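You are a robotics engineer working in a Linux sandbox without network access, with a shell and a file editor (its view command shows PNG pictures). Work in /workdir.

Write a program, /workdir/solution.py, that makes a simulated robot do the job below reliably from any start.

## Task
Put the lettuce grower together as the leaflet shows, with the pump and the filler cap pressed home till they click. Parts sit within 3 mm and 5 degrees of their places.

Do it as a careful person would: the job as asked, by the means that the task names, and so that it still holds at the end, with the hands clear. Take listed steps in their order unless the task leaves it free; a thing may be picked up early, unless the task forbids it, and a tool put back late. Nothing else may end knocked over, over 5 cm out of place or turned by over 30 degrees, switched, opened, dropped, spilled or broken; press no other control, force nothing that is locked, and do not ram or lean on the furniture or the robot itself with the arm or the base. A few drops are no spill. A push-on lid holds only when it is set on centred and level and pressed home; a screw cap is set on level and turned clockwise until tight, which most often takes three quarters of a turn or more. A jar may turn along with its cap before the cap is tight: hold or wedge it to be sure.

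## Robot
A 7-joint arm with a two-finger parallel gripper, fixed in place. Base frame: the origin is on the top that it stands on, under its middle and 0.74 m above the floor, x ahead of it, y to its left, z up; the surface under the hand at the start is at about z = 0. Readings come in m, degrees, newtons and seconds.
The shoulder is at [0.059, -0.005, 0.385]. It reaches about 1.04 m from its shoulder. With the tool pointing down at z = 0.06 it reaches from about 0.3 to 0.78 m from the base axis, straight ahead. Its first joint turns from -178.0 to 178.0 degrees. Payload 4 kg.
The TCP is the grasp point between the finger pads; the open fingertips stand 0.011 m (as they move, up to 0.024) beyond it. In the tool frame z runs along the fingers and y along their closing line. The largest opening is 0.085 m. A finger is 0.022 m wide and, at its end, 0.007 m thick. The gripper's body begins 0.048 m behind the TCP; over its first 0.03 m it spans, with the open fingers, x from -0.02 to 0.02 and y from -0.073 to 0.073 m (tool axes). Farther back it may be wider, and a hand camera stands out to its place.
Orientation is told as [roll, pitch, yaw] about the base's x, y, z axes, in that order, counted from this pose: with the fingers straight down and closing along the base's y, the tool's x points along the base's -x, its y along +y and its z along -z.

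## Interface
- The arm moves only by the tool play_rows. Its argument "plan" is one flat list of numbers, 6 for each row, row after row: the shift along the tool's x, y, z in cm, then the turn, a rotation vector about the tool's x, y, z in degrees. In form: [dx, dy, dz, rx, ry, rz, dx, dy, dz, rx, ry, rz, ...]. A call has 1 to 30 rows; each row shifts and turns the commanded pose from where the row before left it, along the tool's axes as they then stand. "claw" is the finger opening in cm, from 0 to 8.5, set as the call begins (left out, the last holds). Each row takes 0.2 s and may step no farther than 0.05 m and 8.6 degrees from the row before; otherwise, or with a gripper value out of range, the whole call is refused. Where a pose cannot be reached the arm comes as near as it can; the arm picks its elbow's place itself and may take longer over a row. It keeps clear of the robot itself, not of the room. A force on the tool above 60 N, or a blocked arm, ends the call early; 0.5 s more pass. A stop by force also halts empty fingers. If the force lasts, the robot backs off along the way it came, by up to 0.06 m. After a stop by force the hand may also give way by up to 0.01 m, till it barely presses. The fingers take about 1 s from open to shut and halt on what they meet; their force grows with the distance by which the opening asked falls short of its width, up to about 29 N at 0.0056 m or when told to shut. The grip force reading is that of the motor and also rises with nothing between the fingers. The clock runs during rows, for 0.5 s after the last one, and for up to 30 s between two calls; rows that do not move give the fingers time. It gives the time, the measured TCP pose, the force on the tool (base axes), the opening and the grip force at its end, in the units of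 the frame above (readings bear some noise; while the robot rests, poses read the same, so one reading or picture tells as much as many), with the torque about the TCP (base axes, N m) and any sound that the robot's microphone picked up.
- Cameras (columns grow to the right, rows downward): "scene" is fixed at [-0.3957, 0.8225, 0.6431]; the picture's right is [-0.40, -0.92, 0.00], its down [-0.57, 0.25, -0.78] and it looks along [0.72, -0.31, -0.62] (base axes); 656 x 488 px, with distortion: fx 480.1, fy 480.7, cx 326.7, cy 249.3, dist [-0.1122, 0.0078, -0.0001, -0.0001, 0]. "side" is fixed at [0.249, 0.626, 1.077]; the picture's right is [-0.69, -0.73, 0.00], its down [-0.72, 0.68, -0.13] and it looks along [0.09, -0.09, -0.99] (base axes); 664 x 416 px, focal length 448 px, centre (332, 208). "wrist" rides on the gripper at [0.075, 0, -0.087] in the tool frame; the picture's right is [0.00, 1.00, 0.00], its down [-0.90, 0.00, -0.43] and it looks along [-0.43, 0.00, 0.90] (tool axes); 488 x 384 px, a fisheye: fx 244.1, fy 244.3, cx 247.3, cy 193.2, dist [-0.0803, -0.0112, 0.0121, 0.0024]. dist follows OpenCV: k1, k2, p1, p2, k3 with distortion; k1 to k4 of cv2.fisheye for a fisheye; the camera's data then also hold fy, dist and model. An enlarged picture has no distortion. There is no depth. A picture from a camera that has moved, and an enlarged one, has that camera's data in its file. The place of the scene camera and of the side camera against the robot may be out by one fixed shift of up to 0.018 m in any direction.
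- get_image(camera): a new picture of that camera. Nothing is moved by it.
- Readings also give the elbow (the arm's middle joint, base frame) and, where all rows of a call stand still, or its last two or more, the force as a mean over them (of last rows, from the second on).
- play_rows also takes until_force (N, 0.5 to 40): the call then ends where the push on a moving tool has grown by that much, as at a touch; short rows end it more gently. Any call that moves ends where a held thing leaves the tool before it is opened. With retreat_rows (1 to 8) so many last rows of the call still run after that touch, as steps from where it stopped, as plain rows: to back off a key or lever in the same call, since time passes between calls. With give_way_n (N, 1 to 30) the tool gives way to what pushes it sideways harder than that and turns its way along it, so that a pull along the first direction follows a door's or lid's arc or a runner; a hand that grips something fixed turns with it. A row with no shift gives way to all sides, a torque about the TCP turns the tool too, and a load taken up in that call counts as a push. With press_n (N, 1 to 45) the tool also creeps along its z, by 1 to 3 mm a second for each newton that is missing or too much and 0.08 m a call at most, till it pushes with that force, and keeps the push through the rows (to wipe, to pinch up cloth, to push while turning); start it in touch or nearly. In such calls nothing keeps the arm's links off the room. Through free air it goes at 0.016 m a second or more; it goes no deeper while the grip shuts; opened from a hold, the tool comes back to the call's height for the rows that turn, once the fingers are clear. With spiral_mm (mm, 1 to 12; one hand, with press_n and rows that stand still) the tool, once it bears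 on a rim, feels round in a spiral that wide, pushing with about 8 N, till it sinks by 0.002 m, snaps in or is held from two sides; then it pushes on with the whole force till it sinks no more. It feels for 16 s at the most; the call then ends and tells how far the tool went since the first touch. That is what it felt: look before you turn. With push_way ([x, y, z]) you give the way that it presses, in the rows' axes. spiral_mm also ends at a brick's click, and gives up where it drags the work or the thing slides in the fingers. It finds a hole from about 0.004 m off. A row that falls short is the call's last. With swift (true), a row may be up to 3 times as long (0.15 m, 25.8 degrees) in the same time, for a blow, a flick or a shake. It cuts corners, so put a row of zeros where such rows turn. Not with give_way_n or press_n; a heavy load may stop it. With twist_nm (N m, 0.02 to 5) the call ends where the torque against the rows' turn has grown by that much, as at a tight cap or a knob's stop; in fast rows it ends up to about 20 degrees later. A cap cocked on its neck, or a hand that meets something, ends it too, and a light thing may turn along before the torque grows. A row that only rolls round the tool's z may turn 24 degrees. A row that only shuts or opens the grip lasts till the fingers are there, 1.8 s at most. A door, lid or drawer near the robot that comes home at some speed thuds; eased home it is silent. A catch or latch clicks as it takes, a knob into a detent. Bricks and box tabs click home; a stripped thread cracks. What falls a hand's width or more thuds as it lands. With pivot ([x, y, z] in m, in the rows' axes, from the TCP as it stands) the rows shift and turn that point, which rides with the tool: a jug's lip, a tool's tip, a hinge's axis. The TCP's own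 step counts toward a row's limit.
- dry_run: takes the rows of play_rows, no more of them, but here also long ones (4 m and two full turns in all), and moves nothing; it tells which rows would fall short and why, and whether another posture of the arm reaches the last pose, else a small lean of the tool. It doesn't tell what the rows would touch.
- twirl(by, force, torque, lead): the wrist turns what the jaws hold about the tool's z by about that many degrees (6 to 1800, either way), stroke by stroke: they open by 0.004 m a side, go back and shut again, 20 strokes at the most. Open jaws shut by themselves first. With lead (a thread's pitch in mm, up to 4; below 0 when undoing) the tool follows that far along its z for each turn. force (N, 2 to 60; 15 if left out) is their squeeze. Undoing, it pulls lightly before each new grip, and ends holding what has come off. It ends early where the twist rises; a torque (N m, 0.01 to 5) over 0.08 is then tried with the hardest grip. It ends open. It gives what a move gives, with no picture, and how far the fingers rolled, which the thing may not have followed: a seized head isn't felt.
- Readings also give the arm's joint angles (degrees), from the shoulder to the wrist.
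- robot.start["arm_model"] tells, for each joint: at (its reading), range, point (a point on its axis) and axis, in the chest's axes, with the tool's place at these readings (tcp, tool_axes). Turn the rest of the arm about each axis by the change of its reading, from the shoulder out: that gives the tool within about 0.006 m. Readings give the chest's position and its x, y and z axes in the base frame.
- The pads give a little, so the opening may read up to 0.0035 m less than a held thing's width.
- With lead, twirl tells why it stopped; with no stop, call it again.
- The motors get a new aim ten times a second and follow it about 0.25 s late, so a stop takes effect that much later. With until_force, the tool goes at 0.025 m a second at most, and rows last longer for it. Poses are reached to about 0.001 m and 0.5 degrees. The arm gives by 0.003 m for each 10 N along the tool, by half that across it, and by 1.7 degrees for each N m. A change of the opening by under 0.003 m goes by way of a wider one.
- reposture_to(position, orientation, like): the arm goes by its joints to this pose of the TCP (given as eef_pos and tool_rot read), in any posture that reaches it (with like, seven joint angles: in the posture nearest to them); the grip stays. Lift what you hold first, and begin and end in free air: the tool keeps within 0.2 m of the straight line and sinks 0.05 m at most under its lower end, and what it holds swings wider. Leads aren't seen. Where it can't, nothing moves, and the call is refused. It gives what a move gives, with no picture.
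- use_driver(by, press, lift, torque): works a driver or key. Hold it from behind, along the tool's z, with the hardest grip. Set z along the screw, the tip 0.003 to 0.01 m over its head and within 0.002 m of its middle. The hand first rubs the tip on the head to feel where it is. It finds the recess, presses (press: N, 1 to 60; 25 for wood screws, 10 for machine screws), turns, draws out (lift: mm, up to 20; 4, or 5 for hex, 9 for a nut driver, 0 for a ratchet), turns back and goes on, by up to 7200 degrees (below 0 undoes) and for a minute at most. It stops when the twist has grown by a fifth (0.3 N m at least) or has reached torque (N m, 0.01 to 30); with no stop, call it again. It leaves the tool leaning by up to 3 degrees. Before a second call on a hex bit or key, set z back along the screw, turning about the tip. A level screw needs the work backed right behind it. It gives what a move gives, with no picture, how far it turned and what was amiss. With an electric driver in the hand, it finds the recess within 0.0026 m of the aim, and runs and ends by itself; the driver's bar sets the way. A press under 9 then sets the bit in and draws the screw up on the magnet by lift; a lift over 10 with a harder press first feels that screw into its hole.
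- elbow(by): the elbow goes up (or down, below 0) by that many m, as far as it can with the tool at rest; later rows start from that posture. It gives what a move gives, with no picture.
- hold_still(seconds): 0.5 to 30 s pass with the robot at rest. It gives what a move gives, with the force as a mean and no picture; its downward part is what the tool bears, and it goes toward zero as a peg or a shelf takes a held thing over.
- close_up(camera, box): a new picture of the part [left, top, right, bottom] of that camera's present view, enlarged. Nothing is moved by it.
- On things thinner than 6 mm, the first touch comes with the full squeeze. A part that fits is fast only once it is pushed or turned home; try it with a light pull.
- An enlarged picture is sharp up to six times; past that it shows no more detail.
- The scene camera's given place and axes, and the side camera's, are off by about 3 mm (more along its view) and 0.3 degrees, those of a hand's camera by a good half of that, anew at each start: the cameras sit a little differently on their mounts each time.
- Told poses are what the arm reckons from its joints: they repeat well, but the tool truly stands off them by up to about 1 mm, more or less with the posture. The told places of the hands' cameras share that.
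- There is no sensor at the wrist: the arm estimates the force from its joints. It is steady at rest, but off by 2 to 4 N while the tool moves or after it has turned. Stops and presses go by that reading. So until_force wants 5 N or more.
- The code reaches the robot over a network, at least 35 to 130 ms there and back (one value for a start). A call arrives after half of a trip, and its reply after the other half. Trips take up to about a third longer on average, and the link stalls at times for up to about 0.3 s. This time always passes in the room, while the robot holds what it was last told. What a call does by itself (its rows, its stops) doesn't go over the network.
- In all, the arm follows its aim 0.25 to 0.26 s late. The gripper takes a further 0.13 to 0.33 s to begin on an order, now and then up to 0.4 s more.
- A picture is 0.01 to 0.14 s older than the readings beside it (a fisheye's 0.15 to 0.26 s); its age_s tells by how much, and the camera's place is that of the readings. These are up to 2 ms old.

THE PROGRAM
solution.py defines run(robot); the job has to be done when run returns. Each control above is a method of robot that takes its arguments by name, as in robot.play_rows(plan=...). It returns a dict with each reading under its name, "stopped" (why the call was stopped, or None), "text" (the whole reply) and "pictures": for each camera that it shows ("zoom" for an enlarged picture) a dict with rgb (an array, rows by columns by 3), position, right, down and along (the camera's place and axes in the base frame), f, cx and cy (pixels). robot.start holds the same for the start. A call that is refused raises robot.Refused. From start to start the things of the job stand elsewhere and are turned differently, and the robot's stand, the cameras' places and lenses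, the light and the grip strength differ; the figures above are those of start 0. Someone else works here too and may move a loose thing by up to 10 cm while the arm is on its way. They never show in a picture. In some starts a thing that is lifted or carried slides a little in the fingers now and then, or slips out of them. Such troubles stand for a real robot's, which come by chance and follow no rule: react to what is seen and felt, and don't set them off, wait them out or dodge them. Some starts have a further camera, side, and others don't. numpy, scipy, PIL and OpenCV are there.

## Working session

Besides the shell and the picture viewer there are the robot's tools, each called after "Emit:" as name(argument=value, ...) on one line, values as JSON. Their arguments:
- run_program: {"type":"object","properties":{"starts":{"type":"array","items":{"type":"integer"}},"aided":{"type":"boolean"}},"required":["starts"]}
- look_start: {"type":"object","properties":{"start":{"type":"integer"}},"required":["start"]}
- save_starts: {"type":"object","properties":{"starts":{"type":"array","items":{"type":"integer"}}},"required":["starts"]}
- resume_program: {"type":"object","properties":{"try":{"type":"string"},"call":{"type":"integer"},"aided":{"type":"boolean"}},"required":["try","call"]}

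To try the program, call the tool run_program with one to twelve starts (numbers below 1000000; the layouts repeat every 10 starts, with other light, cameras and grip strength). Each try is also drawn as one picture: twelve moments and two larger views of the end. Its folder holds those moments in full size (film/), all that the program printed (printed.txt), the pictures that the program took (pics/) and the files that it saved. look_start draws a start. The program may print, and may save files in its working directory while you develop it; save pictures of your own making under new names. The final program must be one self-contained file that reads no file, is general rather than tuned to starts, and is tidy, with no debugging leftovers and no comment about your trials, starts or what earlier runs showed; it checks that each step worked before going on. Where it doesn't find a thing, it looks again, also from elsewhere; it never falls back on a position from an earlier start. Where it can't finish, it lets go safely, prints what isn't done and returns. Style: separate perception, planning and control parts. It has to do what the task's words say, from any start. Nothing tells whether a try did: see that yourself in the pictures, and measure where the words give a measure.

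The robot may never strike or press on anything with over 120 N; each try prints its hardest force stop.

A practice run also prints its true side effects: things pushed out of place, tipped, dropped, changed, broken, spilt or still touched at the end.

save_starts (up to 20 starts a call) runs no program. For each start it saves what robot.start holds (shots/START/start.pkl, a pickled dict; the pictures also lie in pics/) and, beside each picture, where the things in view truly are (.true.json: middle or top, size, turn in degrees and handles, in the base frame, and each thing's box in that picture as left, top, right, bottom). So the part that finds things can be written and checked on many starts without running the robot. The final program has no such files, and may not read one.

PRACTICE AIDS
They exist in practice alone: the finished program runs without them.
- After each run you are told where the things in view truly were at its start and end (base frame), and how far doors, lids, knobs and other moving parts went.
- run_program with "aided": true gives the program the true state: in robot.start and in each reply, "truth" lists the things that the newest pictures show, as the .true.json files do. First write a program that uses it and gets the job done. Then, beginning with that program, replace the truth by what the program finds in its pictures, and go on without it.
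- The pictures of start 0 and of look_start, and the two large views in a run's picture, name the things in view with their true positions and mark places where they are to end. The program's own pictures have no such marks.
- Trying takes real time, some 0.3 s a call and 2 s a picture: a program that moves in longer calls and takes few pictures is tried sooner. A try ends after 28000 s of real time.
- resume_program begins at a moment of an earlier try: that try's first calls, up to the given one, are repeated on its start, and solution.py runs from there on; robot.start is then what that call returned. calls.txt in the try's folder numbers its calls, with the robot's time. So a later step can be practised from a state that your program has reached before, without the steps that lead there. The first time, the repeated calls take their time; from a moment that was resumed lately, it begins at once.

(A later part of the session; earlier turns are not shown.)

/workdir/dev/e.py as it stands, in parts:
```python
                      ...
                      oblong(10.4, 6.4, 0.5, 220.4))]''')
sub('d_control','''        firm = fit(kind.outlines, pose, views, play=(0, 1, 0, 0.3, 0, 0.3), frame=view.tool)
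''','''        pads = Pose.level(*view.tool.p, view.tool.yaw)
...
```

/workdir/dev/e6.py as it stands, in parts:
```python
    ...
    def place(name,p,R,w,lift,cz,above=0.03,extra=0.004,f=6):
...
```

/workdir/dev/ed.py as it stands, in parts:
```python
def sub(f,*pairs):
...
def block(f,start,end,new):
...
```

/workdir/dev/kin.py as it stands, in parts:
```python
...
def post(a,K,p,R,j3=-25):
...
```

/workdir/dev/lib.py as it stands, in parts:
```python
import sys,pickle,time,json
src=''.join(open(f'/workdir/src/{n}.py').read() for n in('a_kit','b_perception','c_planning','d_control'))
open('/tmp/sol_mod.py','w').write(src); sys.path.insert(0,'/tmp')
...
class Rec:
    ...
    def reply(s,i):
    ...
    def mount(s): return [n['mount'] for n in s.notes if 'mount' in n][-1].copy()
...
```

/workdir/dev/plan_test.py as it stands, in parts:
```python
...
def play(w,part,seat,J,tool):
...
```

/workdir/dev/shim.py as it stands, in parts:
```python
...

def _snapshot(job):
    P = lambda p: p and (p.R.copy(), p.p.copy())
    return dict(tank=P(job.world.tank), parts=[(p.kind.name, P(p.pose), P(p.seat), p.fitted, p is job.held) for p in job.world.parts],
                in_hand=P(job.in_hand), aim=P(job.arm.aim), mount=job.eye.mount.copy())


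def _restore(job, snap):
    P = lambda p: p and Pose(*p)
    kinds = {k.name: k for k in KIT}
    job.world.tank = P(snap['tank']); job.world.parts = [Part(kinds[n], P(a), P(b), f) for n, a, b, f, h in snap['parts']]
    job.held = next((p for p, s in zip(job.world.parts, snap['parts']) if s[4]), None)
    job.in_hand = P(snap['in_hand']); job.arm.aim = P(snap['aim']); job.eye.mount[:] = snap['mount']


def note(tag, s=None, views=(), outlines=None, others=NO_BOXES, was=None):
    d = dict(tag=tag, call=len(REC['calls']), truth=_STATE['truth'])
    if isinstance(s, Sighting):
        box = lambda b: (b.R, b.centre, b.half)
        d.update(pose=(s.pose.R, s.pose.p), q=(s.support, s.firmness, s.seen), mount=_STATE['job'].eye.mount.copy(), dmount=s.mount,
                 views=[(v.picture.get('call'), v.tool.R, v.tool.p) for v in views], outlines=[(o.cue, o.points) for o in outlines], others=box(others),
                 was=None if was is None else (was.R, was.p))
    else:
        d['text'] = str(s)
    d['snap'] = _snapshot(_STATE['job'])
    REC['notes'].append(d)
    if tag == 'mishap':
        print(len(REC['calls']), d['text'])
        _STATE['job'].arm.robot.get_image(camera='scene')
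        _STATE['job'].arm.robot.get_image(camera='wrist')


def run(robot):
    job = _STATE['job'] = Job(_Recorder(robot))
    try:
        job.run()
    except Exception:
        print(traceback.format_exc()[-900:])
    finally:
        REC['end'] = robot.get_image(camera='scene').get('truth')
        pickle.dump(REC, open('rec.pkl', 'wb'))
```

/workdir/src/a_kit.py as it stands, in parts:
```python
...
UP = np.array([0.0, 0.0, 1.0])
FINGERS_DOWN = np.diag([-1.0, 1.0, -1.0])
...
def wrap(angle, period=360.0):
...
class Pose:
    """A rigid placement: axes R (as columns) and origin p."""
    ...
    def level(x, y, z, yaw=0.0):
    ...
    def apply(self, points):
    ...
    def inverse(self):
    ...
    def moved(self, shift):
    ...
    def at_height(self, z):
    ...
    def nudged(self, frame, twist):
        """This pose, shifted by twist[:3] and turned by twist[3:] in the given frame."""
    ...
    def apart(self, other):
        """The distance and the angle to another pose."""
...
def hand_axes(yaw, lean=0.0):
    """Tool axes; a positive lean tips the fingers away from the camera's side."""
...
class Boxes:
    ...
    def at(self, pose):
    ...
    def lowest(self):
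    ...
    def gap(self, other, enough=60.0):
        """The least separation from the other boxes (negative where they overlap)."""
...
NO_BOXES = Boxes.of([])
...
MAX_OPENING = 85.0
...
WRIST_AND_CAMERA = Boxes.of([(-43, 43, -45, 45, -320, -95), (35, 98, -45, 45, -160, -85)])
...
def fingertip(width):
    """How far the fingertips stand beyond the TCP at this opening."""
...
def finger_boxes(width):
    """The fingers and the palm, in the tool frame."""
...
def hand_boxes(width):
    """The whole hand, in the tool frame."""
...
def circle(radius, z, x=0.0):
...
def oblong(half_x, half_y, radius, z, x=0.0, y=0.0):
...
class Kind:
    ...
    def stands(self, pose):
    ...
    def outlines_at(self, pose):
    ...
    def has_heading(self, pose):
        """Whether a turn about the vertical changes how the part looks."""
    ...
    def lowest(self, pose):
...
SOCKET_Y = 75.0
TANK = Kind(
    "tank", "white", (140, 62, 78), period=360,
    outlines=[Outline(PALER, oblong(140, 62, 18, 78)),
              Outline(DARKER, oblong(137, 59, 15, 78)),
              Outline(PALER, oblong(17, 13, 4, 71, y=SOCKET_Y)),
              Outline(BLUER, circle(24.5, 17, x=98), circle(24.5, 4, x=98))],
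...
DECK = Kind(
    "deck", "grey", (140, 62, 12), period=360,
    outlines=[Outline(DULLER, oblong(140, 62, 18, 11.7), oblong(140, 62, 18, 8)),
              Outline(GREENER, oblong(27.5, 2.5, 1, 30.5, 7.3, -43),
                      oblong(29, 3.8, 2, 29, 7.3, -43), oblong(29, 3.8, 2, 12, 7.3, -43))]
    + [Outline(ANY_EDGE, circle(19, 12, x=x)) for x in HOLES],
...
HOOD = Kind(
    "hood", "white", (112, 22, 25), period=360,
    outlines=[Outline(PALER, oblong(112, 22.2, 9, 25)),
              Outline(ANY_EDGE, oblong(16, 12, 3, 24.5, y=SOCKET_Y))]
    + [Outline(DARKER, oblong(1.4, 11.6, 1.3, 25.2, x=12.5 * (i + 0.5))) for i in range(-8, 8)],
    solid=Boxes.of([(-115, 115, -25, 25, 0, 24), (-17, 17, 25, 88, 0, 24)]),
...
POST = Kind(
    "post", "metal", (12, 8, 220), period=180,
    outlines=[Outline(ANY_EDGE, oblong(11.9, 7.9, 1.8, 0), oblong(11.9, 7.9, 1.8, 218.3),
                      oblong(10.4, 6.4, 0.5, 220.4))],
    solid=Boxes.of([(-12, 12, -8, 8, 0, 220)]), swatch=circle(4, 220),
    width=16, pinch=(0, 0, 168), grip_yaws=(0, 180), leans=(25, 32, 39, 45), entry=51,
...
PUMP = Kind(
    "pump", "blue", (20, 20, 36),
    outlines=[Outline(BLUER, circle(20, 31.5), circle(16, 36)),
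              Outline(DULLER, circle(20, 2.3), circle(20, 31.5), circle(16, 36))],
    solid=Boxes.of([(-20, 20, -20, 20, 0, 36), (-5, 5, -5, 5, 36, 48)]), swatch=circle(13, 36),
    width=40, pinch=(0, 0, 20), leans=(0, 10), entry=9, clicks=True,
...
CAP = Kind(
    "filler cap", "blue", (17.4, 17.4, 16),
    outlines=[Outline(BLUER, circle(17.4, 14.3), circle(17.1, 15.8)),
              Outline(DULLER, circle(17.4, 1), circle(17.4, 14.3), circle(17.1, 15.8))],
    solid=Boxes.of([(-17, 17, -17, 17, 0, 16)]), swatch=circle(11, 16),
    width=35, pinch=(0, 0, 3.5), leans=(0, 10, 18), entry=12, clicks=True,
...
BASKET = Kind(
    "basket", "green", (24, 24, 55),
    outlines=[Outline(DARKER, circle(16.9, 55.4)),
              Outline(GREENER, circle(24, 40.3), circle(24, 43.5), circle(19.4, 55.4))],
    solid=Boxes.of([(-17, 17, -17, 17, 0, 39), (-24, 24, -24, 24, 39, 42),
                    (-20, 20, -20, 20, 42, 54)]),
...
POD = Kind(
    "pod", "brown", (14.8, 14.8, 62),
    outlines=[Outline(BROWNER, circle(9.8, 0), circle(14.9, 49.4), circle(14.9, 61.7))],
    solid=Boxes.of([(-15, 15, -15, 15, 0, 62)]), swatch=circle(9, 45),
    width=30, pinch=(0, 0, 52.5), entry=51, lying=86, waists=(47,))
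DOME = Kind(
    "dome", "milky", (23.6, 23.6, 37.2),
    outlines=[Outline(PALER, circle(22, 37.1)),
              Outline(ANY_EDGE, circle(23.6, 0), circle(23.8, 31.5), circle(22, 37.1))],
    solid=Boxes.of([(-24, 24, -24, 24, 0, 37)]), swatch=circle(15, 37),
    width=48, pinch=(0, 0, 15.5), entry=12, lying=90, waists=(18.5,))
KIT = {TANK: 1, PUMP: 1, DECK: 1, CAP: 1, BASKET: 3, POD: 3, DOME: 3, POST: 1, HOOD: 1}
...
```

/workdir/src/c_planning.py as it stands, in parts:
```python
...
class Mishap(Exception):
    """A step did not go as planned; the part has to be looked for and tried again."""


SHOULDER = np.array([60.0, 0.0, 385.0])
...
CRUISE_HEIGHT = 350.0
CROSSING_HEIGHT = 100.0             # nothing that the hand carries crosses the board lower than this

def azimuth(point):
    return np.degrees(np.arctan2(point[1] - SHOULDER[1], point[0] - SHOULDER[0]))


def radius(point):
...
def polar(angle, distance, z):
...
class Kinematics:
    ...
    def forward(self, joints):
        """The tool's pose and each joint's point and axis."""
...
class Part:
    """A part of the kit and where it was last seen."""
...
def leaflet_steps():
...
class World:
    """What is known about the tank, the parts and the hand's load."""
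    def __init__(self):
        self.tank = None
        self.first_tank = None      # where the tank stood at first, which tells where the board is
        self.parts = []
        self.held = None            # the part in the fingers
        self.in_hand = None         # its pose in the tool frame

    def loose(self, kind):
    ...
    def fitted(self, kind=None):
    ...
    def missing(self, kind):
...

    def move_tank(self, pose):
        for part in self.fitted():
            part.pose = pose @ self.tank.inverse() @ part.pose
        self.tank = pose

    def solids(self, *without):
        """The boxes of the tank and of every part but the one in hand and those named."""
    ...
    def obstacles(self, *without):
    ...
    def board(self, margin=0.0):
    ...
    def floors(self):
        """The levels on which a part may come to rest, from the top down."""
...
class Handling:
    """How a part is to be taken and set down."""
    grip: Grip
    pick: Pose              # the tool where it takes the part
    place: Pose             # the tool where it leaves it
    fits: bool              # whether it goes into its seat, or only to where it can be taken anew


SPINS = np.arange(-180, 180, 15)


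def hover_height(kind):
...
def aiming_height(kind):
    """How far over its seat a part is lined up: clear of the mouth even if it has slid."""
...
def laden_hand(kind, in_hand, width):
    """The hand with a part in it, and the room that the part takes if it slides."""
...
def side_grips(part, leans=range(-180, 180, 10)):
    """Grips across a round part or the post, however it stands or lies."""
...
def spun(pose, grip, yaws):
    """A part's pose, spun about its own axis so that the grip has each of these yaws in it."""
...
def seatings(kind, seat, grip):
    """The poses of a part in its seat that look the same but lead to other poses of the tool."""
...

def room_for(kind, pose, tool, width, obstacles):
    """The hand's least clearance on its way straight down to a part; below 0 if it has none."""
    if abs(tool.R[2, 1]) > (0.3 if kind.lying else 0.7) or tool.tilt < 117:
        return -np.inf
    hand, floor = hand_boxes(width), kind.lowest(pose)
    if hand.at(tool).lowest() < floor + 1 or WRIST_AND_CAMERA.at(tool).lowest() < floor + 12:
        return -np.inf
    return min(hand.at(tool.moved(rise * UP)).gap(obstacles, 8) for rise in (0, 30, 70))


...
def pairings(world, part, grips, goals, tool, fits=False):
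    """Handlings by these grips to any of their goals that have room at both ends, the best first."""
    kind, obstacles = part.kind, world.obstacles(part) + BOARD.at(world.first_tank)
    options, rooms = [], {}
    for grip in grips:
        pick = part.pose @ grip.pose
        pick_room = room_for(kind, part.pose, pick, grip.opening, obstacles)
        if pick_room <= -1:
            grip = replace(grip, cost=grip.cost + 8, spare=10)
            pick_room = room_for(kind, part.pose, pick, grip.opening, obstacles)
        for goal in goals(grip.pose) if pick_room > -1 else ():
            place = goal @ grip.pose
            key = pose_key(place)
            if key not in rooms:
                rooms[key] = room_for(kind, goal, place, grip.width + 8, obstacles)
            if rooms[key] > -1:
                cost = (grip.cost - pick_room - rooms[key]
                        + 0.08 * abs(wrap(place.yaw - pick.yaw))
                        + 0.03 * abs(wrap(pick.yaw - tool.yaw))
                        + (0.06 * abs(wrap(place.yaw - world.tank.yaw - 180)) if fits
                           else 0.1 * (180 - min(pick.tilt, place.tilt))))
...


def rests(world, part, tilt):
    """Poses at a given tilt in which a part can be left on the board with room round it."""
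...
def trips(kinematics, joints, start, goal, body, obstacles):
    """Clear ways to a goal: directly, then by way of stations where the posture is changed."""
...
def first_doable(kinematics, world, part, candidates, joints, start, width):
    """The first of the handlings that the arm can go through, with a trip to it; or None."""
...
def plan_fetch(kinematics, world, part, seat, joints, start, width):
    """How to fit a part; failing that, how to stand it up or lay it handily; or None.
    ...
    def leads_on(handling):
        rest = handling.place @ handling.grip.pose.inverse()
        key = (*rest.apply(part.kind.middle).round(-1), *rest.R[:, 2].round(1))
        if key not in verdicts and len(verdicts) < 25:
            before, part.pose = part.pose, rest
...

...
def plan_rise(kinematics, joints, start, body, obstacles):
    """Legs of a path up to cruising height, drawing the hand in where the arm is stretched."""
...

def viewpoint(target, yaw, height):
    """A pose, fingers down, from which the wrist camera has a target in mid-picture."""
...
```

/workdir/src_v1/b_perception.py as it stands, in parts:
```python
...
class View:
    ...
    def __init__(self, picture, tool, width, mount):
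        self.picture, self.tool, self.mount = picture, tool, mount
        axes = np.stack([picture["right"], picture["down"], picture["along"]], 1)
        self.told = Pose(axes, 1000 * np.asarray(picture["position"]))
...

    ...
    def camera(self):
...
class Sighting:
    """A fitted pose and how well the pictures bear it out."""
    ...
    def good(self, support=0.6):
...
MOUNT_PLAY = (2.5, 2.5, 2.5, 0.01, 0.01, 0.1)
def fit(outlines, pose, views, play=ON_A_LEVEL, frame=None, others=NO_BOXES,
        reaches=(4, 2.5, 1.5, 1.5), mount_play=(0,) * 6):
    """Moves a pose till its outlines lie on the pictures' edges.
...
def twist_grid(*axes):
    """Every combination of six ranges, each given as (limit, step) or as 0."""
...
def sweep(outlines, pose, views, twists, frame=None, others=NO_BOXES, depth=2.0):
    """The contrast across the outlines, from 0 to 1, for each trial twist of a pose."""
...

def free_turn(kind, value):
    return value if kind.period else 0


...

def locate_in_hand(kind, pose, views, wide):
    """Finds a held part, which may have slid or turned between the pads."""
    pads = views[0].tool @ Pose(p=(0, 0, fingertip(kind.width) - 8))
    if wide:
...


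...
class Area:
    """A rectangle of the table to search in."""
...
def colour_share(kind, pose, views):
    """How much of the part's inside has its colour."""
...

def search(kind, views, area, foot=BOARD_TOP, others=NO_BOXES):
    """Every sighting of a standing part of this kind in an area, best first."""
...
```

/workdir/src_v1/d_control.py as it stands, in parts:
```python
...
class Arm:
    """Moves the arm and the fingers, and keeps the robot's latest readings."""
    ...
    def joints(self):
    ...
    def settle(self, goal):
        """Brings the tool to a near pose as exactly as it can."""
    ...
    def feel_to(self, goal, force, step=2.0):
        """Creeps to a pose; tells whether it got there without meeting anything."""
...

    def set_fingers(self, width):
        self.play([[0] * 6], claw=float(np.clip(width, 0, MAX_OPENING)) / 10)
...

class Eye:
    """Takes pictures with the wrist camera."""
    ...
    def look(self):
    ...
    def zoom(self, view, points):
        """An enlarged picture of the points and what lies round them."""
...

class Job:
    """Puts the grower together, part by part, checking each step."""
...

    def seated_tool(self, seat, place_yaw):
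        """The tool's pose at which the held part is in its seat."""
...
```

```bash
cd /workdir/dev; python3 - <<'E'
from ed import *
sub('c_planning','''def room_for(kind, pose, tool, width, obstacles):
    """The hand's least clearance on its way straight down to a part; below 0 if it has none."""
''','''def room_for(kind, pose, grip, spare, obstacles):
    """The hand's least clearance on its way straight down to a part; below 0 if it has none."""
    tool, floor = pose @ grip.pose, kind.lowest(pose)
''','''    hand, floor = hand_boxes(width), kind.lowest(pose)
    if hand.at(tool).lowest() < floor + 1 or WRIST_AND_CAMERA.at(tool).lowest() < floor + 12:
        return -np.inf
''','''    if (finger_boxes(grip.width).at(tool).lowest() < floor + 1
            or WRIST_AND_CAMERA.at(tool).lowest() < floor + 12):
        return -np.inf
    hand = hand_boxes(min(MAX_OPENING, grip.width + spare))
''','''        pick_room = room_for(kind, part.pose, pick, grip.opening, obstacles)
        if pick_room <= -1:
            grip = replace(grip, cost=grip.cost + 8, spare=10)
            pick_room = room_for(kind, part.pose, pick, grip.opening, obstacles)
''','''        pick_room = room_for(kind, part.pose, grip, grip.spare, obstacles)
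        if -20 < pick_room <= -1:
            grip = replace(grip, cost=grip.cost + 8, spare=10)
            pick_room = room_for(kind, part.pose, grip, grip.spare, obstacles)
''','room_for(kind, goal, place, grip.width + 8, obstacles)','room_for(kind, goal, grip, RELEASE, obstacles)',
'''SPINS = np.arange(-180, 180, 15)
''','''SPINS = np.arange(-180, 180, 15)
RELEASE = 8.0               # how far the fingers open to let a part go
''',
'''    """A step did not go as planned; the part has to be looked for and tried again."""
''','''    """A step did not go as planned and has to be tried again."""


class Blocked(Mishap):
    """The hand met something where nothing was known to be."""
''','''    def move_tank(self, pose):''','''    def open_steps(self):
        return [step for step in self.steps if all(part.step is not step for part in self.parts)]

    def seat_of(self, step):
        """Where a step's part belongs; the hood goes where the post's top is."""
        seat = self.tank @ step.seat
        if step.kind is HOOD:
            top = self.fitted(POST)[0].pose.apply(POST.size[2] * UP)
            return seat.moved((top - seat.apply((0, SOCKET_Y, 0))) * (1, 1, 0))
        return seat

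    def move_tank(self, pose):''','''        self.parts = []
        self.held''','''        self.steps = leaflet_steps()
        self.parts = []
        self.held''','''def viewpoint(target''','''def seated_tool(kind, seat, grip, yaw):
    """The tool's pose, with about this yaw, at which a part held by this grip is in its seat."""
    if not kind.period:
        return seat @ Pose.level(0, 0, 0, yaw - (seat @ grip).yaw) @ grip
    return min((pose @ grip for pose in seatings(kind, seat, grip)),
               key=lambda tool: abs(wrap(tool.yaw - yaw)))


def viewpoint(target''')
sub('b_perception','''        self.picture, self.tool, self.mount = picture, tool, mount
''','''        self.picture, self.tool, self.width, self.mount = picture, tool, width, mount
''','fingertip(kind.width) - 8','fingertip(views[0].width) - 8')
block('b_perception','def free_turn(','def locate_in_hand(','''def level_frame(kind, pose):
    return Pose.level(*pose.apply(kind.middle), pose.yaw)


def locate(kind, pose, views, span=10, turn=8, others=NO_BOXES):
    """Finds a part that has been shifted on its level by a few mm and degrees from a pose."""
    outlines, frame, turns = kind.outlines_at(pose), level_frame(kind, pose), kind.has_heading(pose)
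    twists = twist_grid((span, 2), (span, 2), 0, 0, 0, turns and (turn, 1.5))
    best = twists[sweep(outlines[:5], pose, views, twists, frame, others).argmax()]
    return fit(outlines, pose.nudged(frame, best), views, (10, 10, 0, 0, 0, 10 * turns),
               frame.moved(frame.R @ best[:3]), others)


def locate_freely(kind, pose, views, others=NO_BOXES):
    """Finds a part near a pose that may also be raised or tilted; it takes views from two sides."""
    outlines, spins = kind.outlines_at(pose), bool(kind.period)
    for step in (4.0, 2.0):
        shift, turn = (3 * step, step), (2 * step * 60 / max(20, kind.size[0], kind.size[2] / 2), 0)
        turn = (turn[0], turn[0] / 2)
        for twists in (twist_grid(shift, shift, shift, 0, 0, 0),
                       twist_grid(0, 0, (step, step), turn, turn, spins and turn)):
            frame = pose @ Pose(p=kind.middle)
            score = sweep(outlines[:5], pose, views, twists, frame, others, depth=step * 0.75)
            pose = pose.nudged(frame, twists[(score - 0.001 * np.abs(twists).sum(1)).argmax()])
    return fit(outlines, pose, views, (5, 5, 5, 5, 5, 5 * spins), pose @ Pose(p=kind.middle), others)


def locate_in_seat(kind, seat, views, others):
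    """Finds a part that is within a few mm and degrees of its seat."""
    return fit(kind.outlines, seat, views, (3, 3, 3, 2, 2, 2 * bool(kind.period)), others=others)


def is_seated(kind, seat, pose):
    """Whether a fitted pose is at the seat, as nearly as the camera can tell."""
    top = kind.size[2] * UP
    shift = pose.apply(top) - seat.apply(top)
    tilt = np.degrees(np.arccos(min(1.0, pose.R[:, 2] @ seat.R[:, 2])))
    return np.hypot(*shift[:2]) < 4.5 and abs(shift[2]) < 3.3 and tilt < (3 if kind.period else 5)


''')
block('d_control','class Job:',None,'''class Pilot:
    """Takes the hand, and what it holds, safely from place to place."""

    def __init__(self, arm, world):
        self.arm, self.world = arm, world

    def body(self):
        if self.world.held:
            return laden_hand(self.world.held.kind, self.world.in_hand, self.arm.width)
        return hand_boxes(self.arm.width)

    def has_lost_hold(self):
        return bool(self.world.held) and self.arm.width < 4

    def check_hold(self):
        if self.has_lost_hold():
            raise Mishap(f"the {self.world.held.kind.name} has left the fingers")

    def follow(self, legs, **options):
        arrived = self.arm.follow(legs, step=30 if self.world.held else 45, **options)
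        self.check_hold()
        if not arrived or self.arm.tool.apart(legs[-1][-1])[0] > 12:
            self.arm.aim = self.arm.tool
            raise Mishap(f"the arm stopped short: {self.arm.reply['stopped']}")

    def lift_to(self, z):
        self.follow([[self.arm.tool.at_height(z)]])

    def rise(self):
        arm = self.arm
        if arm.aim.p[2] < CRUISE_HEIGHT - 5:
            self.follow(plan_rise(arm.kinematics, arm.joints, arm.aim, self.body(),
                                  self.world.obstacles()))

    def fly_to(self, goal, joints, splits=2):
        """Goes by the joints, high over everything, to a pose at cruising height or above."""
        arm = self.arm
        self.rise()
        if not arm.reposture(goal, joints):
            halfway = (arm.joints + joints) / 2
            stop = arm.kinematics.forward(halfway)[0]
            stop = stop.at_height(max(stop.p[2], CRUISE_HEIGHT))
            if not splits:
                raise Mishap("the arm finds no way to change its posture")
            self.fly_to(stop, halfway, splits - 1)
            self.fly_to(goal, joints, splits - 1)
        self.check_hold()

    def plan_trip(self, goal):
        arm = self.arm
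        return next(trips(arm.kinematics, arm.joints, arm.aim, goal, self.body(),
                          self.world.obstacles()), None)

    def take(self, trip, **options):
        """Makes a trip; the part of its last descent that is among the things goes by feel."""
        if trip.station:
            self.fly_to(trip.station, trip.station_joints)
        *legs, (goal,) = trip.legs
        depth = min(CROSSING_HEIGHT - self.body().at(goal).lowest(), legs[-1][-1].p[2] - goal.p[2])
        if depth < 8:
            return self.follow(trip.legs, **options)
        self.follow([*legs, [goal.moved(depth * UP)]], **options)
        if not self.arm.feel_to(goal, force=12, step=5):
            self.lift_to(goal.p[2] + depth + 20)
            raise Blocked("something is in the way")
        self.arm.rest()

    def travel(self, goal):
        trip = self.plan_trip(goal)
        if trip is None:
            raise Mishap("there is no clear path")
        self.take(trip)


class Scout:
    """Takes the camera about and keeps what is known of the world up to date."""

    def __init__(self, arm, pilot, world):
        self.arm, self.pilot, self.world = arm, pilot, world
        self.eye = Eye(arm)

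    def look_at(self, target, turns, height=CRUISE_HEIGHT):
        """A picture of a spot from the first of the hand's turns at which it can get near."""
        for pull, turn in itertools.product((0, 60, 120, 200), turns):
            goal = viewpoint(target, azimuth(target) + turn, height)
            reach = np.clip(radius(goal.p), 250 + pull, 700 - pull)
            trip = self.pilot.plan_trip(Pose(goal.R, polar(azimuth(goal.p), reach, height)))
            if trip:
                self.pilot.take(trip)
                break
        return self.eye.look()

    def look_round(self, kind, pose):
        """Close pictures of a part from two sides."""
        middle = pose.apply(kind.middle)
        height = max(190, pose.apply(kind.points)[:, 2].max() + 85)
        return [self.look_at(middle, turns, height) for turns in ((-60, -90, -30), (-180, -150, -210))]

    def tour(self, spots):
        """Pictures from cruising height of spots in the board's frame."""
        spots = sorted(self.world.board().frame.apply([(*spot, 0) for spot in spots]), key=azimuth)
        return [self.look_at(spot, (-150, -90)) for spot in spots]

    def find_tank(self):
        """Looks about, farther and farther from where the hand is, till the tank shows."""
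        ahead = azimuth(self.arm.tool.p)
        angles = sorted(range(-120, 121, 40), key=lambda angle: abs(wrap(angle - ahead)))
        for angle in (None, *angles):
            view = self.eye.look() if angle is None else self.look_at(polar(angle, 480, 0), (-90, 0), 430)
            found = search(TANK, [view], Area(Pose(p=view.camera.p), 520, 520))
            if found and found[0].good(0.45):
                self.world.tank = self.world.first_tank = found[0].pose
                return
        raise Mishap("the tank is nowhere to be seen")

    def calibrate(self):
        """Learns how the camera sits on the hand by seeing the tank from several sides."""
        centre = self.world.tank.apply(TANK.size[2] * UP)
        views = [self.look_at(centre, [turn], 215) for turn in (-290, -210, -130, -50)]
        rough = locate(TANK, self.world.tank, views)
        sighting = fit(TANK.outlines, rough.pose, views, reaches=(6, 4, 2.5, 1.5, 1.5),
                       mount_play=MOUNT_PLAY)
        note("calibrate", sighting, views, TANK.outlines)
        if not sighting.good(0.5):
            raise Mishap("the tank does not show clearly")
        self.eye.mount += sighting.mount
        self.world.tank = self.world.first_tank = sighting.pose

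    def recognise(self, views):
        """Lists the parts that stand on the board."""
        world = self.world
        world.parts = []
        for kind in (DECK, HOOD, CAP, PUMP, BASKET, POD, DOME, POST):
            found = [sighting for sighting in search(kind, views, world.board(margin=60))
                     if plausible(kind, sighting, views, world.solids(), 0.25)]
            for sighting in found[:KIT[kind]]:
                note("survey " + kind.name, sighting, views, kind.outlines)
                world.parts.append(Part(kind, sighting.pose))

    def survey(self):
        """Finds the tank and the parts, roughly at first and again once the camera is known."""
        self.find_tank()
        views = self.tour(BOARD_SIGHTS)
        self.recognise(views)
        self.calibrate()
        self.recognise(views)

    def close_looks(self, part):
        """A picture from here; for the standing post also one from the side and two of its top."""
        views = [self.eye.look()]
        if part.kind is POST and POST.stands(part.pose):
            here, top = self.arm.aim, part.pose.apply(circle(18, POST.size[2]))
            side = here.R[:, 1] * -np.sign(here.R[:2, 1] @ (here.p - SHOULDER)[:2])
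            views.append(self.eye.zoom(views[0], top))
            self.pilot.follow([[here.moved(85 * side)]])
            views.append(self.eye.look())
            views.append(self.eye.zoom(views[2], top))
            self.pilot.follow([[here]])
        return views

    def refind(self, part):
        """Updates a loose part's pose from close by; tells how far it was off."""
        kind, others, views = part.kind, self.world.solids(part), self.close_looks(part)
        sighting = locate(kind, part.pose, views, others=others)
        note("refind " + kind.name, sighting, views, kind.outlines_at(part.pose))
        if not plausible(kind, sighting, views, NO_BOXES, 0.38):
            area = Area(Pose(p=part.pose.p), 160, 160)
            found = [s for s in search(kind, views, area, others=others)
                     if plausible(kind, s, views, others, 0.6) and part.pose.tilt < 1]
            if not found:
                self.world.lose(part)
                raise Mishap(f"the {kind.name} is not where it was")
            sighting = min(found, key=lambda s: s.pose.apart(part.pose)[0])
            note("moved " + kind.name, sighting, views, kind.outlines)
        before, part.pose = part.pose, sighting.pose
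        return max(before.apart(part.pose))

    def between_fingers(self, part):
        """Whether the part is still where the fingers are about to close."""
        kind, views = part.kind, [self.eye.look()]
        if kind is POST:
            sighting = fit(POST.outlines, part.pose, views, play=(0, 1, 0, 0, 0, 0))
            note("between post", sighting, views, POST.outlines)
            return sighting.good(0.5)
        sighting = locate(kind, part.pose, views, others=self.world.solids(part))
        note("between " + kind.name, sighting, views, kind.outlines_at(part.pose))
        if not (sighting.good(0.38) and max(sighting.pose.apart(part.pose)) < 3):
            return False
        part.pose = sighting.pose
        return True

    def refind_tank(self, views=()):
        """Updates the tank's pose from its rim or, once that is covered, from the deck."""
        world = self.world
        deck = next(iter(world.fitted(DECK)), None)
        kind, pose = (DECK, deck.pose) if deck else (TANK, world.tank)
        others = NO_BOXES
        for part in world.fitted():
            if part is not deck:
                others += part.kind.solid.at(part.pose)
        if world.held and views:
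            others += world.held.kind.solid.at(views[0].tool @ world.in_hand)
        outlines = DECK.outlines if deck else TANK.outlines[:3]
        sighting = fit(outlines, pose, views, play=(2, 2, 0, 0, 0, 1), others=others)
        note("base " + kind.name, sighting, views, outlines, others)
        if not sighting.good(0.45):
            beside = pose.apply((0, -130 if world.held else 0, kind.size[2]))
            views = [self.look_at(beside, turns) for turns in ((-60, -90), (-150, -180))]
            found = [locate(kind, pose, views), *search(kind, views, Area(pose, 260, 200), pose.p[2])]
            sighting = max((s for s in found if s.pose.apart(pose)[1] < 90), key=lambda s: s.support)
            note("moved base " + kind.name, sighting, views, outlines)
            if not sighting.good(0.3):
                raise Mishap("the tank is not where it was")
        world.move_tank(sighting.pose @ pose.inverse() @ world.tank)

    def check_in_hand(self, view):
        """Updates the held part's pose in the fingers."""
        kind = self.world.held.kind
        pose = view.tool @ self.world.in_hand
        rough = locate_in_hand(kind, pose, [view], wide=True)
        note("rough " + kind.name, rough, [view], kind.outlines, was=pose)
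        if kind in (DECK, HOOD):
            views = [view]
        elif kind is POST:
            views = [self.eye.zoom(view, rough.pose.apply(oblong(25, 25, 1, 0))), view]
        else:
            views = [self.eye.zoom(view, rough.pose.apply(kind.outlines[-1].points))]
        pads = Pose.level(*view.tool.p, view.tool.yaw)
        firm = fit(kind.outlines, pose, views, play=(3 * (kind is POST), 1, 0, 0.3, 0, 0.3), frame=pads)
        note("firm " + kind.name, firm, views, kind.outlines, was=pose)
        slid = locate_in_hand(kind, rough.pose, views, wide=False)
        note("held " + kind.name, slid, views, kind.outlines, was=pose)
        sighting = slid if slid.support > firm.support + 0.12 else firm
        if sighting.support > 0.4:
            self.world.in_hand = view.tool.inverse() @ sighting.pose

    def check_seat(self, part, step, from_here=False):
        """Whether a part sits in its seat; if not, it counts as loose where it shows, or as lost."""
        kind, world = part.kind, self.world
        part.pose, part.step = world.seat_of(step), None
        if from_here:
            views = self.close_looks(part)
        else:
            views = self.look_round(kind, part.pose)
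            if kind is not DECK:
                self.refind_tank(views)
        seat = as_it_settles(kind, world.seat_of(step))
        others = world.solids(part) if kind is POST else NO_BOXES
        sighting = locate_in_seat(kind, seat, views, others)
        note("verify " + kind.name, sighting, views, kind.outlines, others, was=seat)
        if not from_here:
            free = locate_freely(kind, seat, views, others)
            note("free " + kind.name, free, views, kind.outlines, others, was=seat)
            sighting = free if free.support > sighting.support + 0.1 else sighting
        shows = sighting.support > 0.42 and colour_share(kind, sighting.pose, views) > 0.3
        if shows and is_seated(kind, seat, sighting.pose):
            part.pose, part.step = sighting.pose if kind is POST else seat, step
        elif from_here:
            return self.check_seat(part, step)
        elif shows:
            part.pose = sighting.pose
        else:
            world.lose(part)
        return part.step is step

    def hunt(self, kind):
        """Looks for a missing part, however it lies: where it was lost, then farther and farther."""
        world = self.world
        for spots in (world.last_seen, BOARD_SIGHTS, TABLE_SIGHTS):
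            views = self.tour(spots) if len(spots) else []
            for guess in search_fallen(kind, views, world.floors(), world.solids())[:3]:
                note("guess " + kind.name, guess, views, kind.outlines_at(guess.pose))
                part = Part(kind, guess.pose)
                world.parts.append(part)
                try:
                    close = self.look_round(kind, guess.pose)
                finally:
                    world.parts.remove(part)
                sighting = identify(kind, guess.pose, close, world.floors(), world.solids())
                note("found " + kind.name, sighting, close, kind.outlines_at(sighting.pose))
                if plausible(kind, sighting, close, world.solids(), 0.55):
                    world.parts.append(Part(kind, sighting.pose))
                    return


class Job:
    """Puts the grower together, part by part, checking each step."""

    def __init__(self, robot):
        self.arm, self.world = Arm(robot), World()
        self.pilot = Pilot(self.arm, self.world)
        self.scout = Scout(self.arm, self.pilot, self.world)

    # ---- taking and leaving parts ---------------------------------------------

    def plan(self, part, seat):
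        arm = self.arm
        return plan_fetch(arm.kinematics, self.world, part, seat, arm.joints, arm.aim, arm.width)

    def reach_for(self, part, seat):
        """Brings the open fingers round a part, looking again on the way in case it has moved."""
        arm, doubted = self.arm, False
        for _ in range(5):
            plan = self.plan(part, seat)
            if plan is None:
                return None
            handling, trip = plan
            self.pilot.take(trip, claw=handling.grip.opening / 10)
            hover = arm.aim
            shift = self.scout.refind(part)
            if shift < 15:
                goal = part.pose @ handling.grip.pose
                arm.settle(goal.at_height(hover.p[2]))
                if not arm.feel_to(goal, force=9, step=5) and arm.tool.p[2] < goal.p[2] + 4:
                    arm.follow([[arm.tool.moved(1.5 * UP)]])
                arm.rest()
                if arm.tool.p[2] < goal.p[2] + 6 and (doubted and shift < 2
                                                      or self.scout.between_fingers(part)):
                    return handling
                note("descent", arm.reply["stopped"])
                self.pilot.lift_to(hover.p[2])
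            doubted = shift < 15
        raise Mishap(f"the fingers cannot get round the {part.kind.name}")

    def take_hold(self, part, grip):
        arm, world = self.arm, self.world
        arm.set_fingers(0)
        if abs(arm.width - grip.width) > 9:
            arm.set_fingers(grip.opening)
            self.pilot.lift_to(arm.tool.p[2] + hover_height(part.kind))
            raise Mishap(f"the fingers have missed the {part.kind.name}")
        world.held, world.in_hand = part, in_fingers(arm.tool.inverse() @ part.pose, grip)
        if part.kind is POST and POST.stands(part.pose):
            self.draw_out()

    def draw_out(self):
        """Eases the post up out of its holder, turning the hand a little where it binds."""
        arm, start = self.arm, self.arm.aim
        for turn in (0, 0, 2, -2, 4, -4, 6, -6):
            turned = start.nudged(self.world.held.pose, (0, 0, 0, 0, 0, turn))
            arm.follow([[turned.at_height(arm.tool.p[2])]], step=2)
            arm.feel_to(turned.moved((POST.entry + 5) * UP), force=7, step=4)
            self.pilot.check_hold()
            note("draw", f"{turn} {arm.tool.p[2] - start.p[2]:.1f} {arm.reply['contact_force']}")
            if arm.tool.p[2] > start.p[2] + POST.entry - 3:
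                return
        raise Mishap("the post sticks in its holder")

    def let_go(self, pose):
        part, self.world.held = self.world.held, None
        part.pose = pose
        self.arm.set_fingers(self.arm.width + RELEASE)
        self.pilot.follow([[self.arm.aim.moved(hover_height(part.kind) * UP)]])

    def set_down(self, pose):
        """Lowers the held part till it touches down at about this pose, and lets it go."""
        arm, kind = self.arm, self.world.held.kind
        goal = pose @ self.world.in_hand.inverse()
        self.pilot.travel(goal.moved(aiming_height(kind) * UP))
        if arm.feel_to(goal.moved(8 * UP), force=7, step=4):
            arm.feel_to(goal.moved(-10 * UP), force=6, step=1.5)
        self.pilot.check_hold()
        note("set down", f"{arm.tool.p[2] - goal.p[2]:.1f} {arm.reply['contact_force']}")
        self.let_go(pose)

    def clear_way(self, part):
        """Stands the nearest loose neighbour of a hemmed-in part somewhere else."""
        near = [other for other in self.world.parts if other is not part and not other.step
                and other.kind.solid.at(other.pose).gap(part.kind.solid.at(part.pose), 120) < 120]
        for other in sorted(near, key=lambda other: other.pose.apart(part.pose)[0]):
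            handling = self.reach_for(other, None)
            if handling:
                self.take_hold(other, handling.grip)
                return self.set_down(handling.rest)
        raise Mishap(f"no grip on the {part.kind.name} is free and within reach")

    def fetch(self, part, step):
        """Takes a part so that it can be fitted, first standing it up or freeing it if need be."""
        for _ in range(6):
            handling = self.reach_for(part, self.world.seat_of(step))
            if handling is None:
                self.clear_way(part)
                continue
            self.take_hold(part, handling.grip)
            if handling.fits:
                return handling
            self.set_down(handling.rest)
        raise Mishap(f"the {part.kind.name} cannot be taken the right way up")

    # ---- fitting parts ----------------------------------------------------------

    def line_up(self, step, yaw):
        """Brings the held part over its seat; gives the tool's pose at which it will be home."""
        kind, world, lift = step.kind, self.world, aiming_height(step.kind) * UP

        def home():
            return seated_tool(kind, world.seat_of(step), world.in_hand.inverse(), yaw)

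        for _ in range(4):
            if kind is DECK:
                self.pilot.travel(home().moved(lift + world.tank.R @ (0, -125, 0)))
                self.scout.refind_tank([self.scout.eye.look()])
            self.pilot.travel(home().moved(lift))
            view = self.scout.eye.look()
            self.scout.check_in_hand(view)
            if kind is not DECK:
                self.scout.refind_tank([view])
            distance, angle = self.arm.aim.apart(home().moved(lift))
            if distance < 8 and angle < 3:
                self.arm.settle(home().moved((kind.entry + 12) * UP))
                self.pilot.check_hold()
                return home()
        raise Mishap(f"the {kind.name} cannot be lined up")

    def insert(self, step, yaw):
        """Lines the held part up and lowers it till it is home."""
        kind, arm = step.kind, self.arm
        for attempt in range(5):
            try:
                goal = self.line_up(step, yaw)
            except Blocked:
                self.scout.refind_tank()
                continue
            arm.feel_to(goal.moved(-6 * UP), force=13 if kind.clicks else 7)
            if attempt and abs(arm.tool.p[2] - goal.p[2] - kind.entry) < 5:
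                self.pilot.check_hold()
                arm.feel_round()
                note("spiral", arm.reply["text"][-300:])
                arm.feel_to(arm.tool.at_height(goal.p[2] - 6), force=7)
            self.pilot.check_hold()
            proud = arm.tool.p[2] - goal.p[2]
            note("insert", f"proud {proud:.1f} F {arm.reply['contact_force']} click {arm.clicked}")
            if -4.5 < proud < (25 if kind is POST else 3.5) or kind.clicks and arm.clicked:
                return
            self.pilot.lift_to(goal.p[2] + aiming_height(kind))
        raise Mishap(f"the {kind.name} does not go into its place")

    def straighten_post(self, step):
        """Shifts the held hood along the tank till the post under it, which has play, is upright."""
        along = self.world.tank.R[:, 0]
        offset = ((self.world.tank @ step.seat).p - (self.arm.tool @ self.world.in_hand).p) @ along
        self.arm.follow([[self.arm.aim.moved(np.clip(offset, -3, 3) * along)]], step=1)

    def press_home(self, part, seat, force):
        """Presses on a part's top with the shut fingers."""
        arm = self.arm
        top = seat.apply(part.kind.points[:, 2].max() * UP)
        goal = Pose(hand_axes(self.world.tank.yaw + 180), top + fingertip(10) * UP)
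        arm.set_fingers(0)
        self.pilot.travel(goal.moved(35 * UP))
        arm.feel_to(goal.moved(-(3 + 0.4 * force) * UP), force=force)
        note("press", f"{arm.tool.p[2] - goal.p[2]:.1f} {arm.reply['contact_force']} {arm.clicked}")
        self.pilot.lift_to(goal.p[2] + 60)
        arm.set_fingers(60)

    def finish_seating(self, part, step):
        """Presses a part that has not clicked, or the post where it stands proud."""
        seat = self.world.seat_of(step)
        if part.step and part.kind.clicks and not self.arm.clicked:
            for force in (25, 40):
                if not self.arm.clicked:
                    self.press_home(part, seat, force)
            self.scout.check_seat(part, step)
        elif part.kind is POST and part in self.world.loose(POST) and part.pose.tilt < 4:
            self.press_home(part, part.pose, 15)
            self.scout.check_seat(part, step)

    def do_step(self, step):
        kind, world = step.kind, self.world
        if world.missing(kind):
            self.scout.hunt(kind)
        if not world.loose(kind):
            raise Mishap(f"no loose {kind.name} is to be seen")
        part = min(world.loose(kind), key=lambda part: (
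            part.setbacks, not kind.stands(part.pose), part.pose.apart(world.tank)[0]))
        part.setbacks += 1
        self.arm.clicked = False
        handling = self.fetch(part, step)
        self.insert(step, handling.place.yaw)
        if kind is HOOD:
            self.straighten_post(step)
        self.let_go(world.seat_of(step))
        self.scout.check_seat(part, step, from_here=True)
        self.finish_seating(part, step)

    def recover(self, step):
        """Empties the hand; after a slip, sees where the part went and whether it did harm."""
        world, arm = self.world, self.arm
        part = world.held
        arm.rest()
        if self.pilot.has_lost_hold():
            world.held, trail = None, [part.pose.p, arm.tool.p]
            world.parts.remove(part)
            self.pilot.rise()
            arm.set_fingers(MAX_OPENING)
            world.parts.append(part)
            if part.kind is step.kind:
                self.scout.check_seat(part, step)
                self.finish_seating(part, step)
            if part in world.parts and part.kind is not step.kind or part not in world.parts:
                world.lose(part, trail)
            for dome in world.fitted(DOME):
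                self.scout.check_seat(dome, dome.step)
        elif part:
            self.set_down(part.pose)
        else:
            self.pilot.rise()

    def run(self):
        try:
            self.scout.survey()
            for _ in range(len(self.world.steps) + 12):
                steps = self.world.open_steps()
                if not steps:
                    break
                try:
                    self.do_step(steps[0])
                except Mishap as mishap:
                    note("mishap", str(mishap))
                    self.recover(steps[0])
            self.pilot.rise()
        except Mishap as mishap:
            print("Not done:", mishap)
            note("mishap", str(mishap))


def run(robot):
    Job(robot).run()
''')
block('d_control','    def set_fingers(','class Eye:','''    def feel_round(self):
        """Feels in a spiral for the hole whose rim the held part stands on."""
        self.play([[0] * 6] * 3, press_n=9, spiral_mm=4, push_way=(-self.aim.R[2]).tolist())
        self.aim = self.tool

    def rest(self):
        self.play([[0] * 6])

    def set_fingers(self, width):
        self.play([[0] * 6], claw=float(np.clip(width, 0, MAX_OPENING)) / 10)

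    def reposture(self, goal, joints):
        """Goes to a pose by the joints; tells whether the robot found a way."""
        angles = Rotation.from_matrix(goal.R @ FINGERS_DOWN).as_euler("xyz", degrees=True)
        try:
            self.reply = self.robot.reposture_to(position=(goal.p / 1000).tolist(),
                                                 orientation=angles.tolist(), like=joints.tolist())
        except self.robot.Refused:
            return False
        self.rest()
        self.aim = self.tool
        return True


''')
sub('c_planning','''    fits: bool              # whether it goes into its seat, or only to where it can be taken anew
''','''    fits: bool              # whether it goes into its seat, or only to where it can be taken anew

    @property
    def rest(self):
        return self.place @ self.grip.pose.inverse()
''','''        rest = handling.place @ handling.grip.pose.inverse()
''','''        rest = handling.rest
''','''    def open_steps(self):''','''    def lose(self, part, trail=None):
        """Forgets a part's pose, but keeps the spots of the board at which to look for it first."""
        ends = self.board().frame.inverse().apply(trail or [part.pose.p] * 2)[:, :2]
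        self.last_seen = [ends[0] + share * (ends[1] - ends[0]) + (aside, 0)
                          for share, aside in ((0.2, -40), (0.7, 40))]
        if part in self.parts:
            self.parts.remove(part)

    def open_steps(self):''','''        self.held = None            # the part in''','''        self.last_seen = []
        self.held = None            # the part in''','''def seated_tool(''','''def in_fingers(seen, grip):
    """A part's pose in the tool once the pads have squared and centred it, from its pose before."""
    planned = grip.pose.inverse()
    pinch = grip.pose.apply(fingertip(grip.width) * UP)
    return planned.moved((seen.apply(pinch) - planned.apply(pinch)) * (1, 0, 1))


def as_it_settles(kind, seat):
    """A part's pose in its seat once it is let go: the hood sags a little on its post."""
    if kind is HOOD:
        return seat.nudged(seat @ Pose(p=(0, SOCKET_Y, 0)), (0, 0, 0, 3.5, 0, 0))
    return seat


def seated_tool(''','''

def azimuth(point):''','''
# Spots in the board's frame from over which the camera sees the whole board, and the table round it.
BOARD_SIGHTS = ((-340, 85), (-290, -125), (-10, -45), (270, -15))
TABLE_SIGHTS = ((-480, 0), (-300, 230), (-150, -170), (0, 200), (150, -170), (440, -100))


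def azimuth(point):''')
sub('b_perception','''def search(kind, views''','''def plausible(kind, sighting, views, solids, support):
    """Whether a sighting shows well, has the part's colour and is not inside something else."""
    return (sighting.good(support) and colour_share(kind, sighting.pose, views) > 0.3
            and kind.solid.at(sighting.pose).gap(solids) > -8)


def search(kind, views''')
E
python3 - <<'E'
s=open('/workdir/dev/shim.py').read()
i=s.index('def _snapshot'); j=s.index('def note(')
s=s[:i]+'''def _snapshot(job):
    P = lambda p: p and (p.R.copy(), p.p.copy()); w = job.world
    return dict(tank=P(w.tank), first=P(w.first_tank), parts=[(p.kind.name, P(p.pose), p.step and w.steps.index(p.step), p is w.held) for p in w.parts],
                in_hand=P(w.in_hand), aim=P(job.arm.aim), mount=job.scout.eye.mount.copy())


def _restore(job, snap):
    P = lambda p: p and Pose(*p); w = job.world
    kinds = {k.name: k for k in KIT}
    w.tank, w.first_tank = P(snap['tank']), P(snap['first'])
    w.parts = [Part(kinds[n], P(a), None if s is None else w.steps[s]) for n, a, s, h in snap['parts']]
    w.held = next((p for p, s in zip(w.parts, snap['parts']) if s[3]), None)
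    w.in_hand = P(snap['in_hand']); job.scout.eye.mount[:] = snap['mount']


'''+s[j:]
s=s.replace("_STATE['job'].eye.mount","_STATE['job'].scout.eye.mount").replace("        job.run()\n","        globals().get('experiment', Job.run)(job)\n")
open('/workdir/dev/shim.py','w').write(s)
E
cat > ../build.sh <<'E'
#!/bin/sh
# ./build.sh shim [exp] -> dev build; ./build.sh -> final (notes stripped)
cd /workdir
cat src/a_kit.py src/b_perception.py src/c_planning.py src/d_control.py > solution.py
if [ -z "$1" ]; then sed -i '/^ *note(/d' solution.py; fi
for f in "$@"; do cat dev/$f.py >> solution.py; done
python3 -m py_compile solution.py
E
cat > x2.py <<'E'

# experiment: turn parts over and photograph them
def _shoot(job, part, tag):
    sc = job.scout
    close = sc.look_round(part.kind, part.pose)
    s = locate(part.kind, part.pose, close, span=16, turn=20)
    note(f"close {tag} {part.kind.name}", s, close, part.kind.outlines_at(part.pose), was=part.pose)
    if s.support > 0.4: part.pose = s.pose
    spot = job.world.board().frame.inverse().apply(part.pose.p)[:2]
    far = sc.tour([spot + (-90, 30), spot + (60, -20)])
    note(f"far {tag} {part.kind.name}", Sighting(part.pose), far, part.kind.outlines_at(part.pose))

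def _turn(job, part, tilt):
    w = job.world
    def plan(part, seat):
        poses = rests(w, part, tilt); a = job.arm
        ways = pairings(w, part, side_grips(part), lambda g: [q for p in poses for q in spun(p, g, (0, 180))], a.aim)
        if tilt == part.kind.lying: ways = [h for h in ways if abs(wrap(h.rest.yaw - w.tank.yaw, 180)) < 35]
        return first_doable(a.kinematics, w, part, ways, a.joints, a.aim, a.width)
    job.plan = plan
    h = job.reach_for(part, None); del job.plan
    job.take_hold(part, h.grip); job.set_down(h.rest)

def experiment(job):
    w = job.world; job.scout.survey()
    for step in w.steps:
        kind = step.kind
        if kind.lying and kind is not POST and not w.fitted(kind):
            part = min(w.loose(kind), key=lambda p: p.pose.apart(w.tank)[0])
            _turn(job, part, kind.lying); _shoot(job, part, 'lying')
            if kind is not PUMP:
                _turn(job, part, 180); _shoot(job, part, 'inverted')
            part.setbacks = -1
        job.do_step(step)
        if kind is DOME: break
E
cd ..; ./build.sh shim x2; cd dev; python3 plan_test.py | tail -3
```

```text
dome       [yaw   -0>   0 lean  -0> -0    to [470. 258.  97.] t0 0.7s]
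post       [yaw   -0>  -0 lean  25> 25    to [372. 183.  32.] t0 0.1s]
hood       [yaw   -0> -90 lean -10>-10    to [372. 258. 231.] t0 0.2s]
```

Emit:
run_program(starts=[21], aided=true)

```text
start 21: the program ran to its end; ended at 112 s after 49 calls; force stops 0; side effects: none; picture: runs/022_start21/film.png
truly, at the start (base frame, m): grow deck middle [0.138, 0.298, 0.027], turned -90.0 degrees; net basket middle [0.572, 0.203, 0.04], turned -180.0 degrees; seed pod middle [0.567, 0.293, 0.043], turned -180.0 degrees; clear dome middle [0.452, 0.403, 0.031], turned -180.0 degrees; net basket middle [0.652, 0.203, 0.04], turned -180.0 degrees; seed pod middle [0.647, 0.293, 0.043], turned -180.0 degrees; clear dome middle [0.537, 0.403, 0.031], turned -180.0 degrees; net basket middle [0.732, 0.203, 0.04], turned -180.0 degrees; seed pod middle [0.727, 0.293, 0.043], turned -180.0 degrees; clear dome middle [0.622, 0.403, 0.031], turned -180.0 degrees; lamp post middle [0.737, 0.403, 0.122], turned -180.0 degrees; lamp hood middle [-0.012, 0.303, 0.024], turned -90.0 degrees; water pump middle [0.267, 0.398, 0.036], turned -180.0 degrees; filler cap middle [0.347, 0.398, 0.02], turned -180.0 degrees; grower tank middle [0.372, 0.245, 0.051], turned -180.0 degrees; grower board middle [0.362, 0.303, 0.019], turned -180.0 degrees
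truly, at the end (base frame, m): grow deck middle [0.138, 0.298, 0.027], turned -90.0 degrees; net basket middle [0.572, 0.203, 0.04], turned -180.0 degrees; seed pod middle [0.567, 0.293, 0.043], turned -180.0 degrees; clear dome middle [0.452, 0.403, 0.031], turned -180.0 degrees; net basket middle [0.652, 0.203, 0.04], turned -180.0 degrees; seed pod middle [0.647, 0.293, 0.043], turned -180.0 degrees; clear dome middle [0.537, 0.403, 0.031], turned -180.0 degrees; net basket middle [0.732, 0.203, 0.04], turned -180.0 degrees; seed pod middle [0.727, 0.293, 0.043], turned -180.0 degrees; clear dome middle [0.622, 0.403, 0.031], turned -180.0 degrees; lamp post middle [0.737, 0.403, 0.122], turned -180.0 degrees; lamp hood middle [-0.012, 0.303, 0.024], turned -90.0 degrees; water pump middle [0.268, 0.413, 0.031], turned -84.0 degrees; filler cap middle [0.347, 0.398, 0.02], turned -180.0 degrees; grower board middle [0.362, 0.303, 0.019], turned -180.0 degrees; grower tank middle [0.372, 0.245, 0.051], turned -180.0 degrees
Traceback (most recent call last):
  File "solution.py", line 2044, in run
    globals().get('experiment', Job.run)(job)
    ~~~~~~~~~~~~~~~~~~~~~~~~~~~~~~~~~~~~^^^^^
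  File "solution.py", line 2083, in experiment
    job.do_step(step)
    ~~~~~~~~~~~^^^^^^
  File "solution.py", line 1927, in do_step
    handling = self.fetch(part, step)
  File "solution.py", line 1829, in fetch
    handling = self.reach_for(part, self.world.seat_of(step))
  File "solution.py", line 1759, in reach_for
    shift = self.scout.refind(part)
  File "solution.py", line 1621, in refind
    raise Mishap(f"the {kind.name} is not where it was")
<run_path>.Mishap: the pump is not where it was
```

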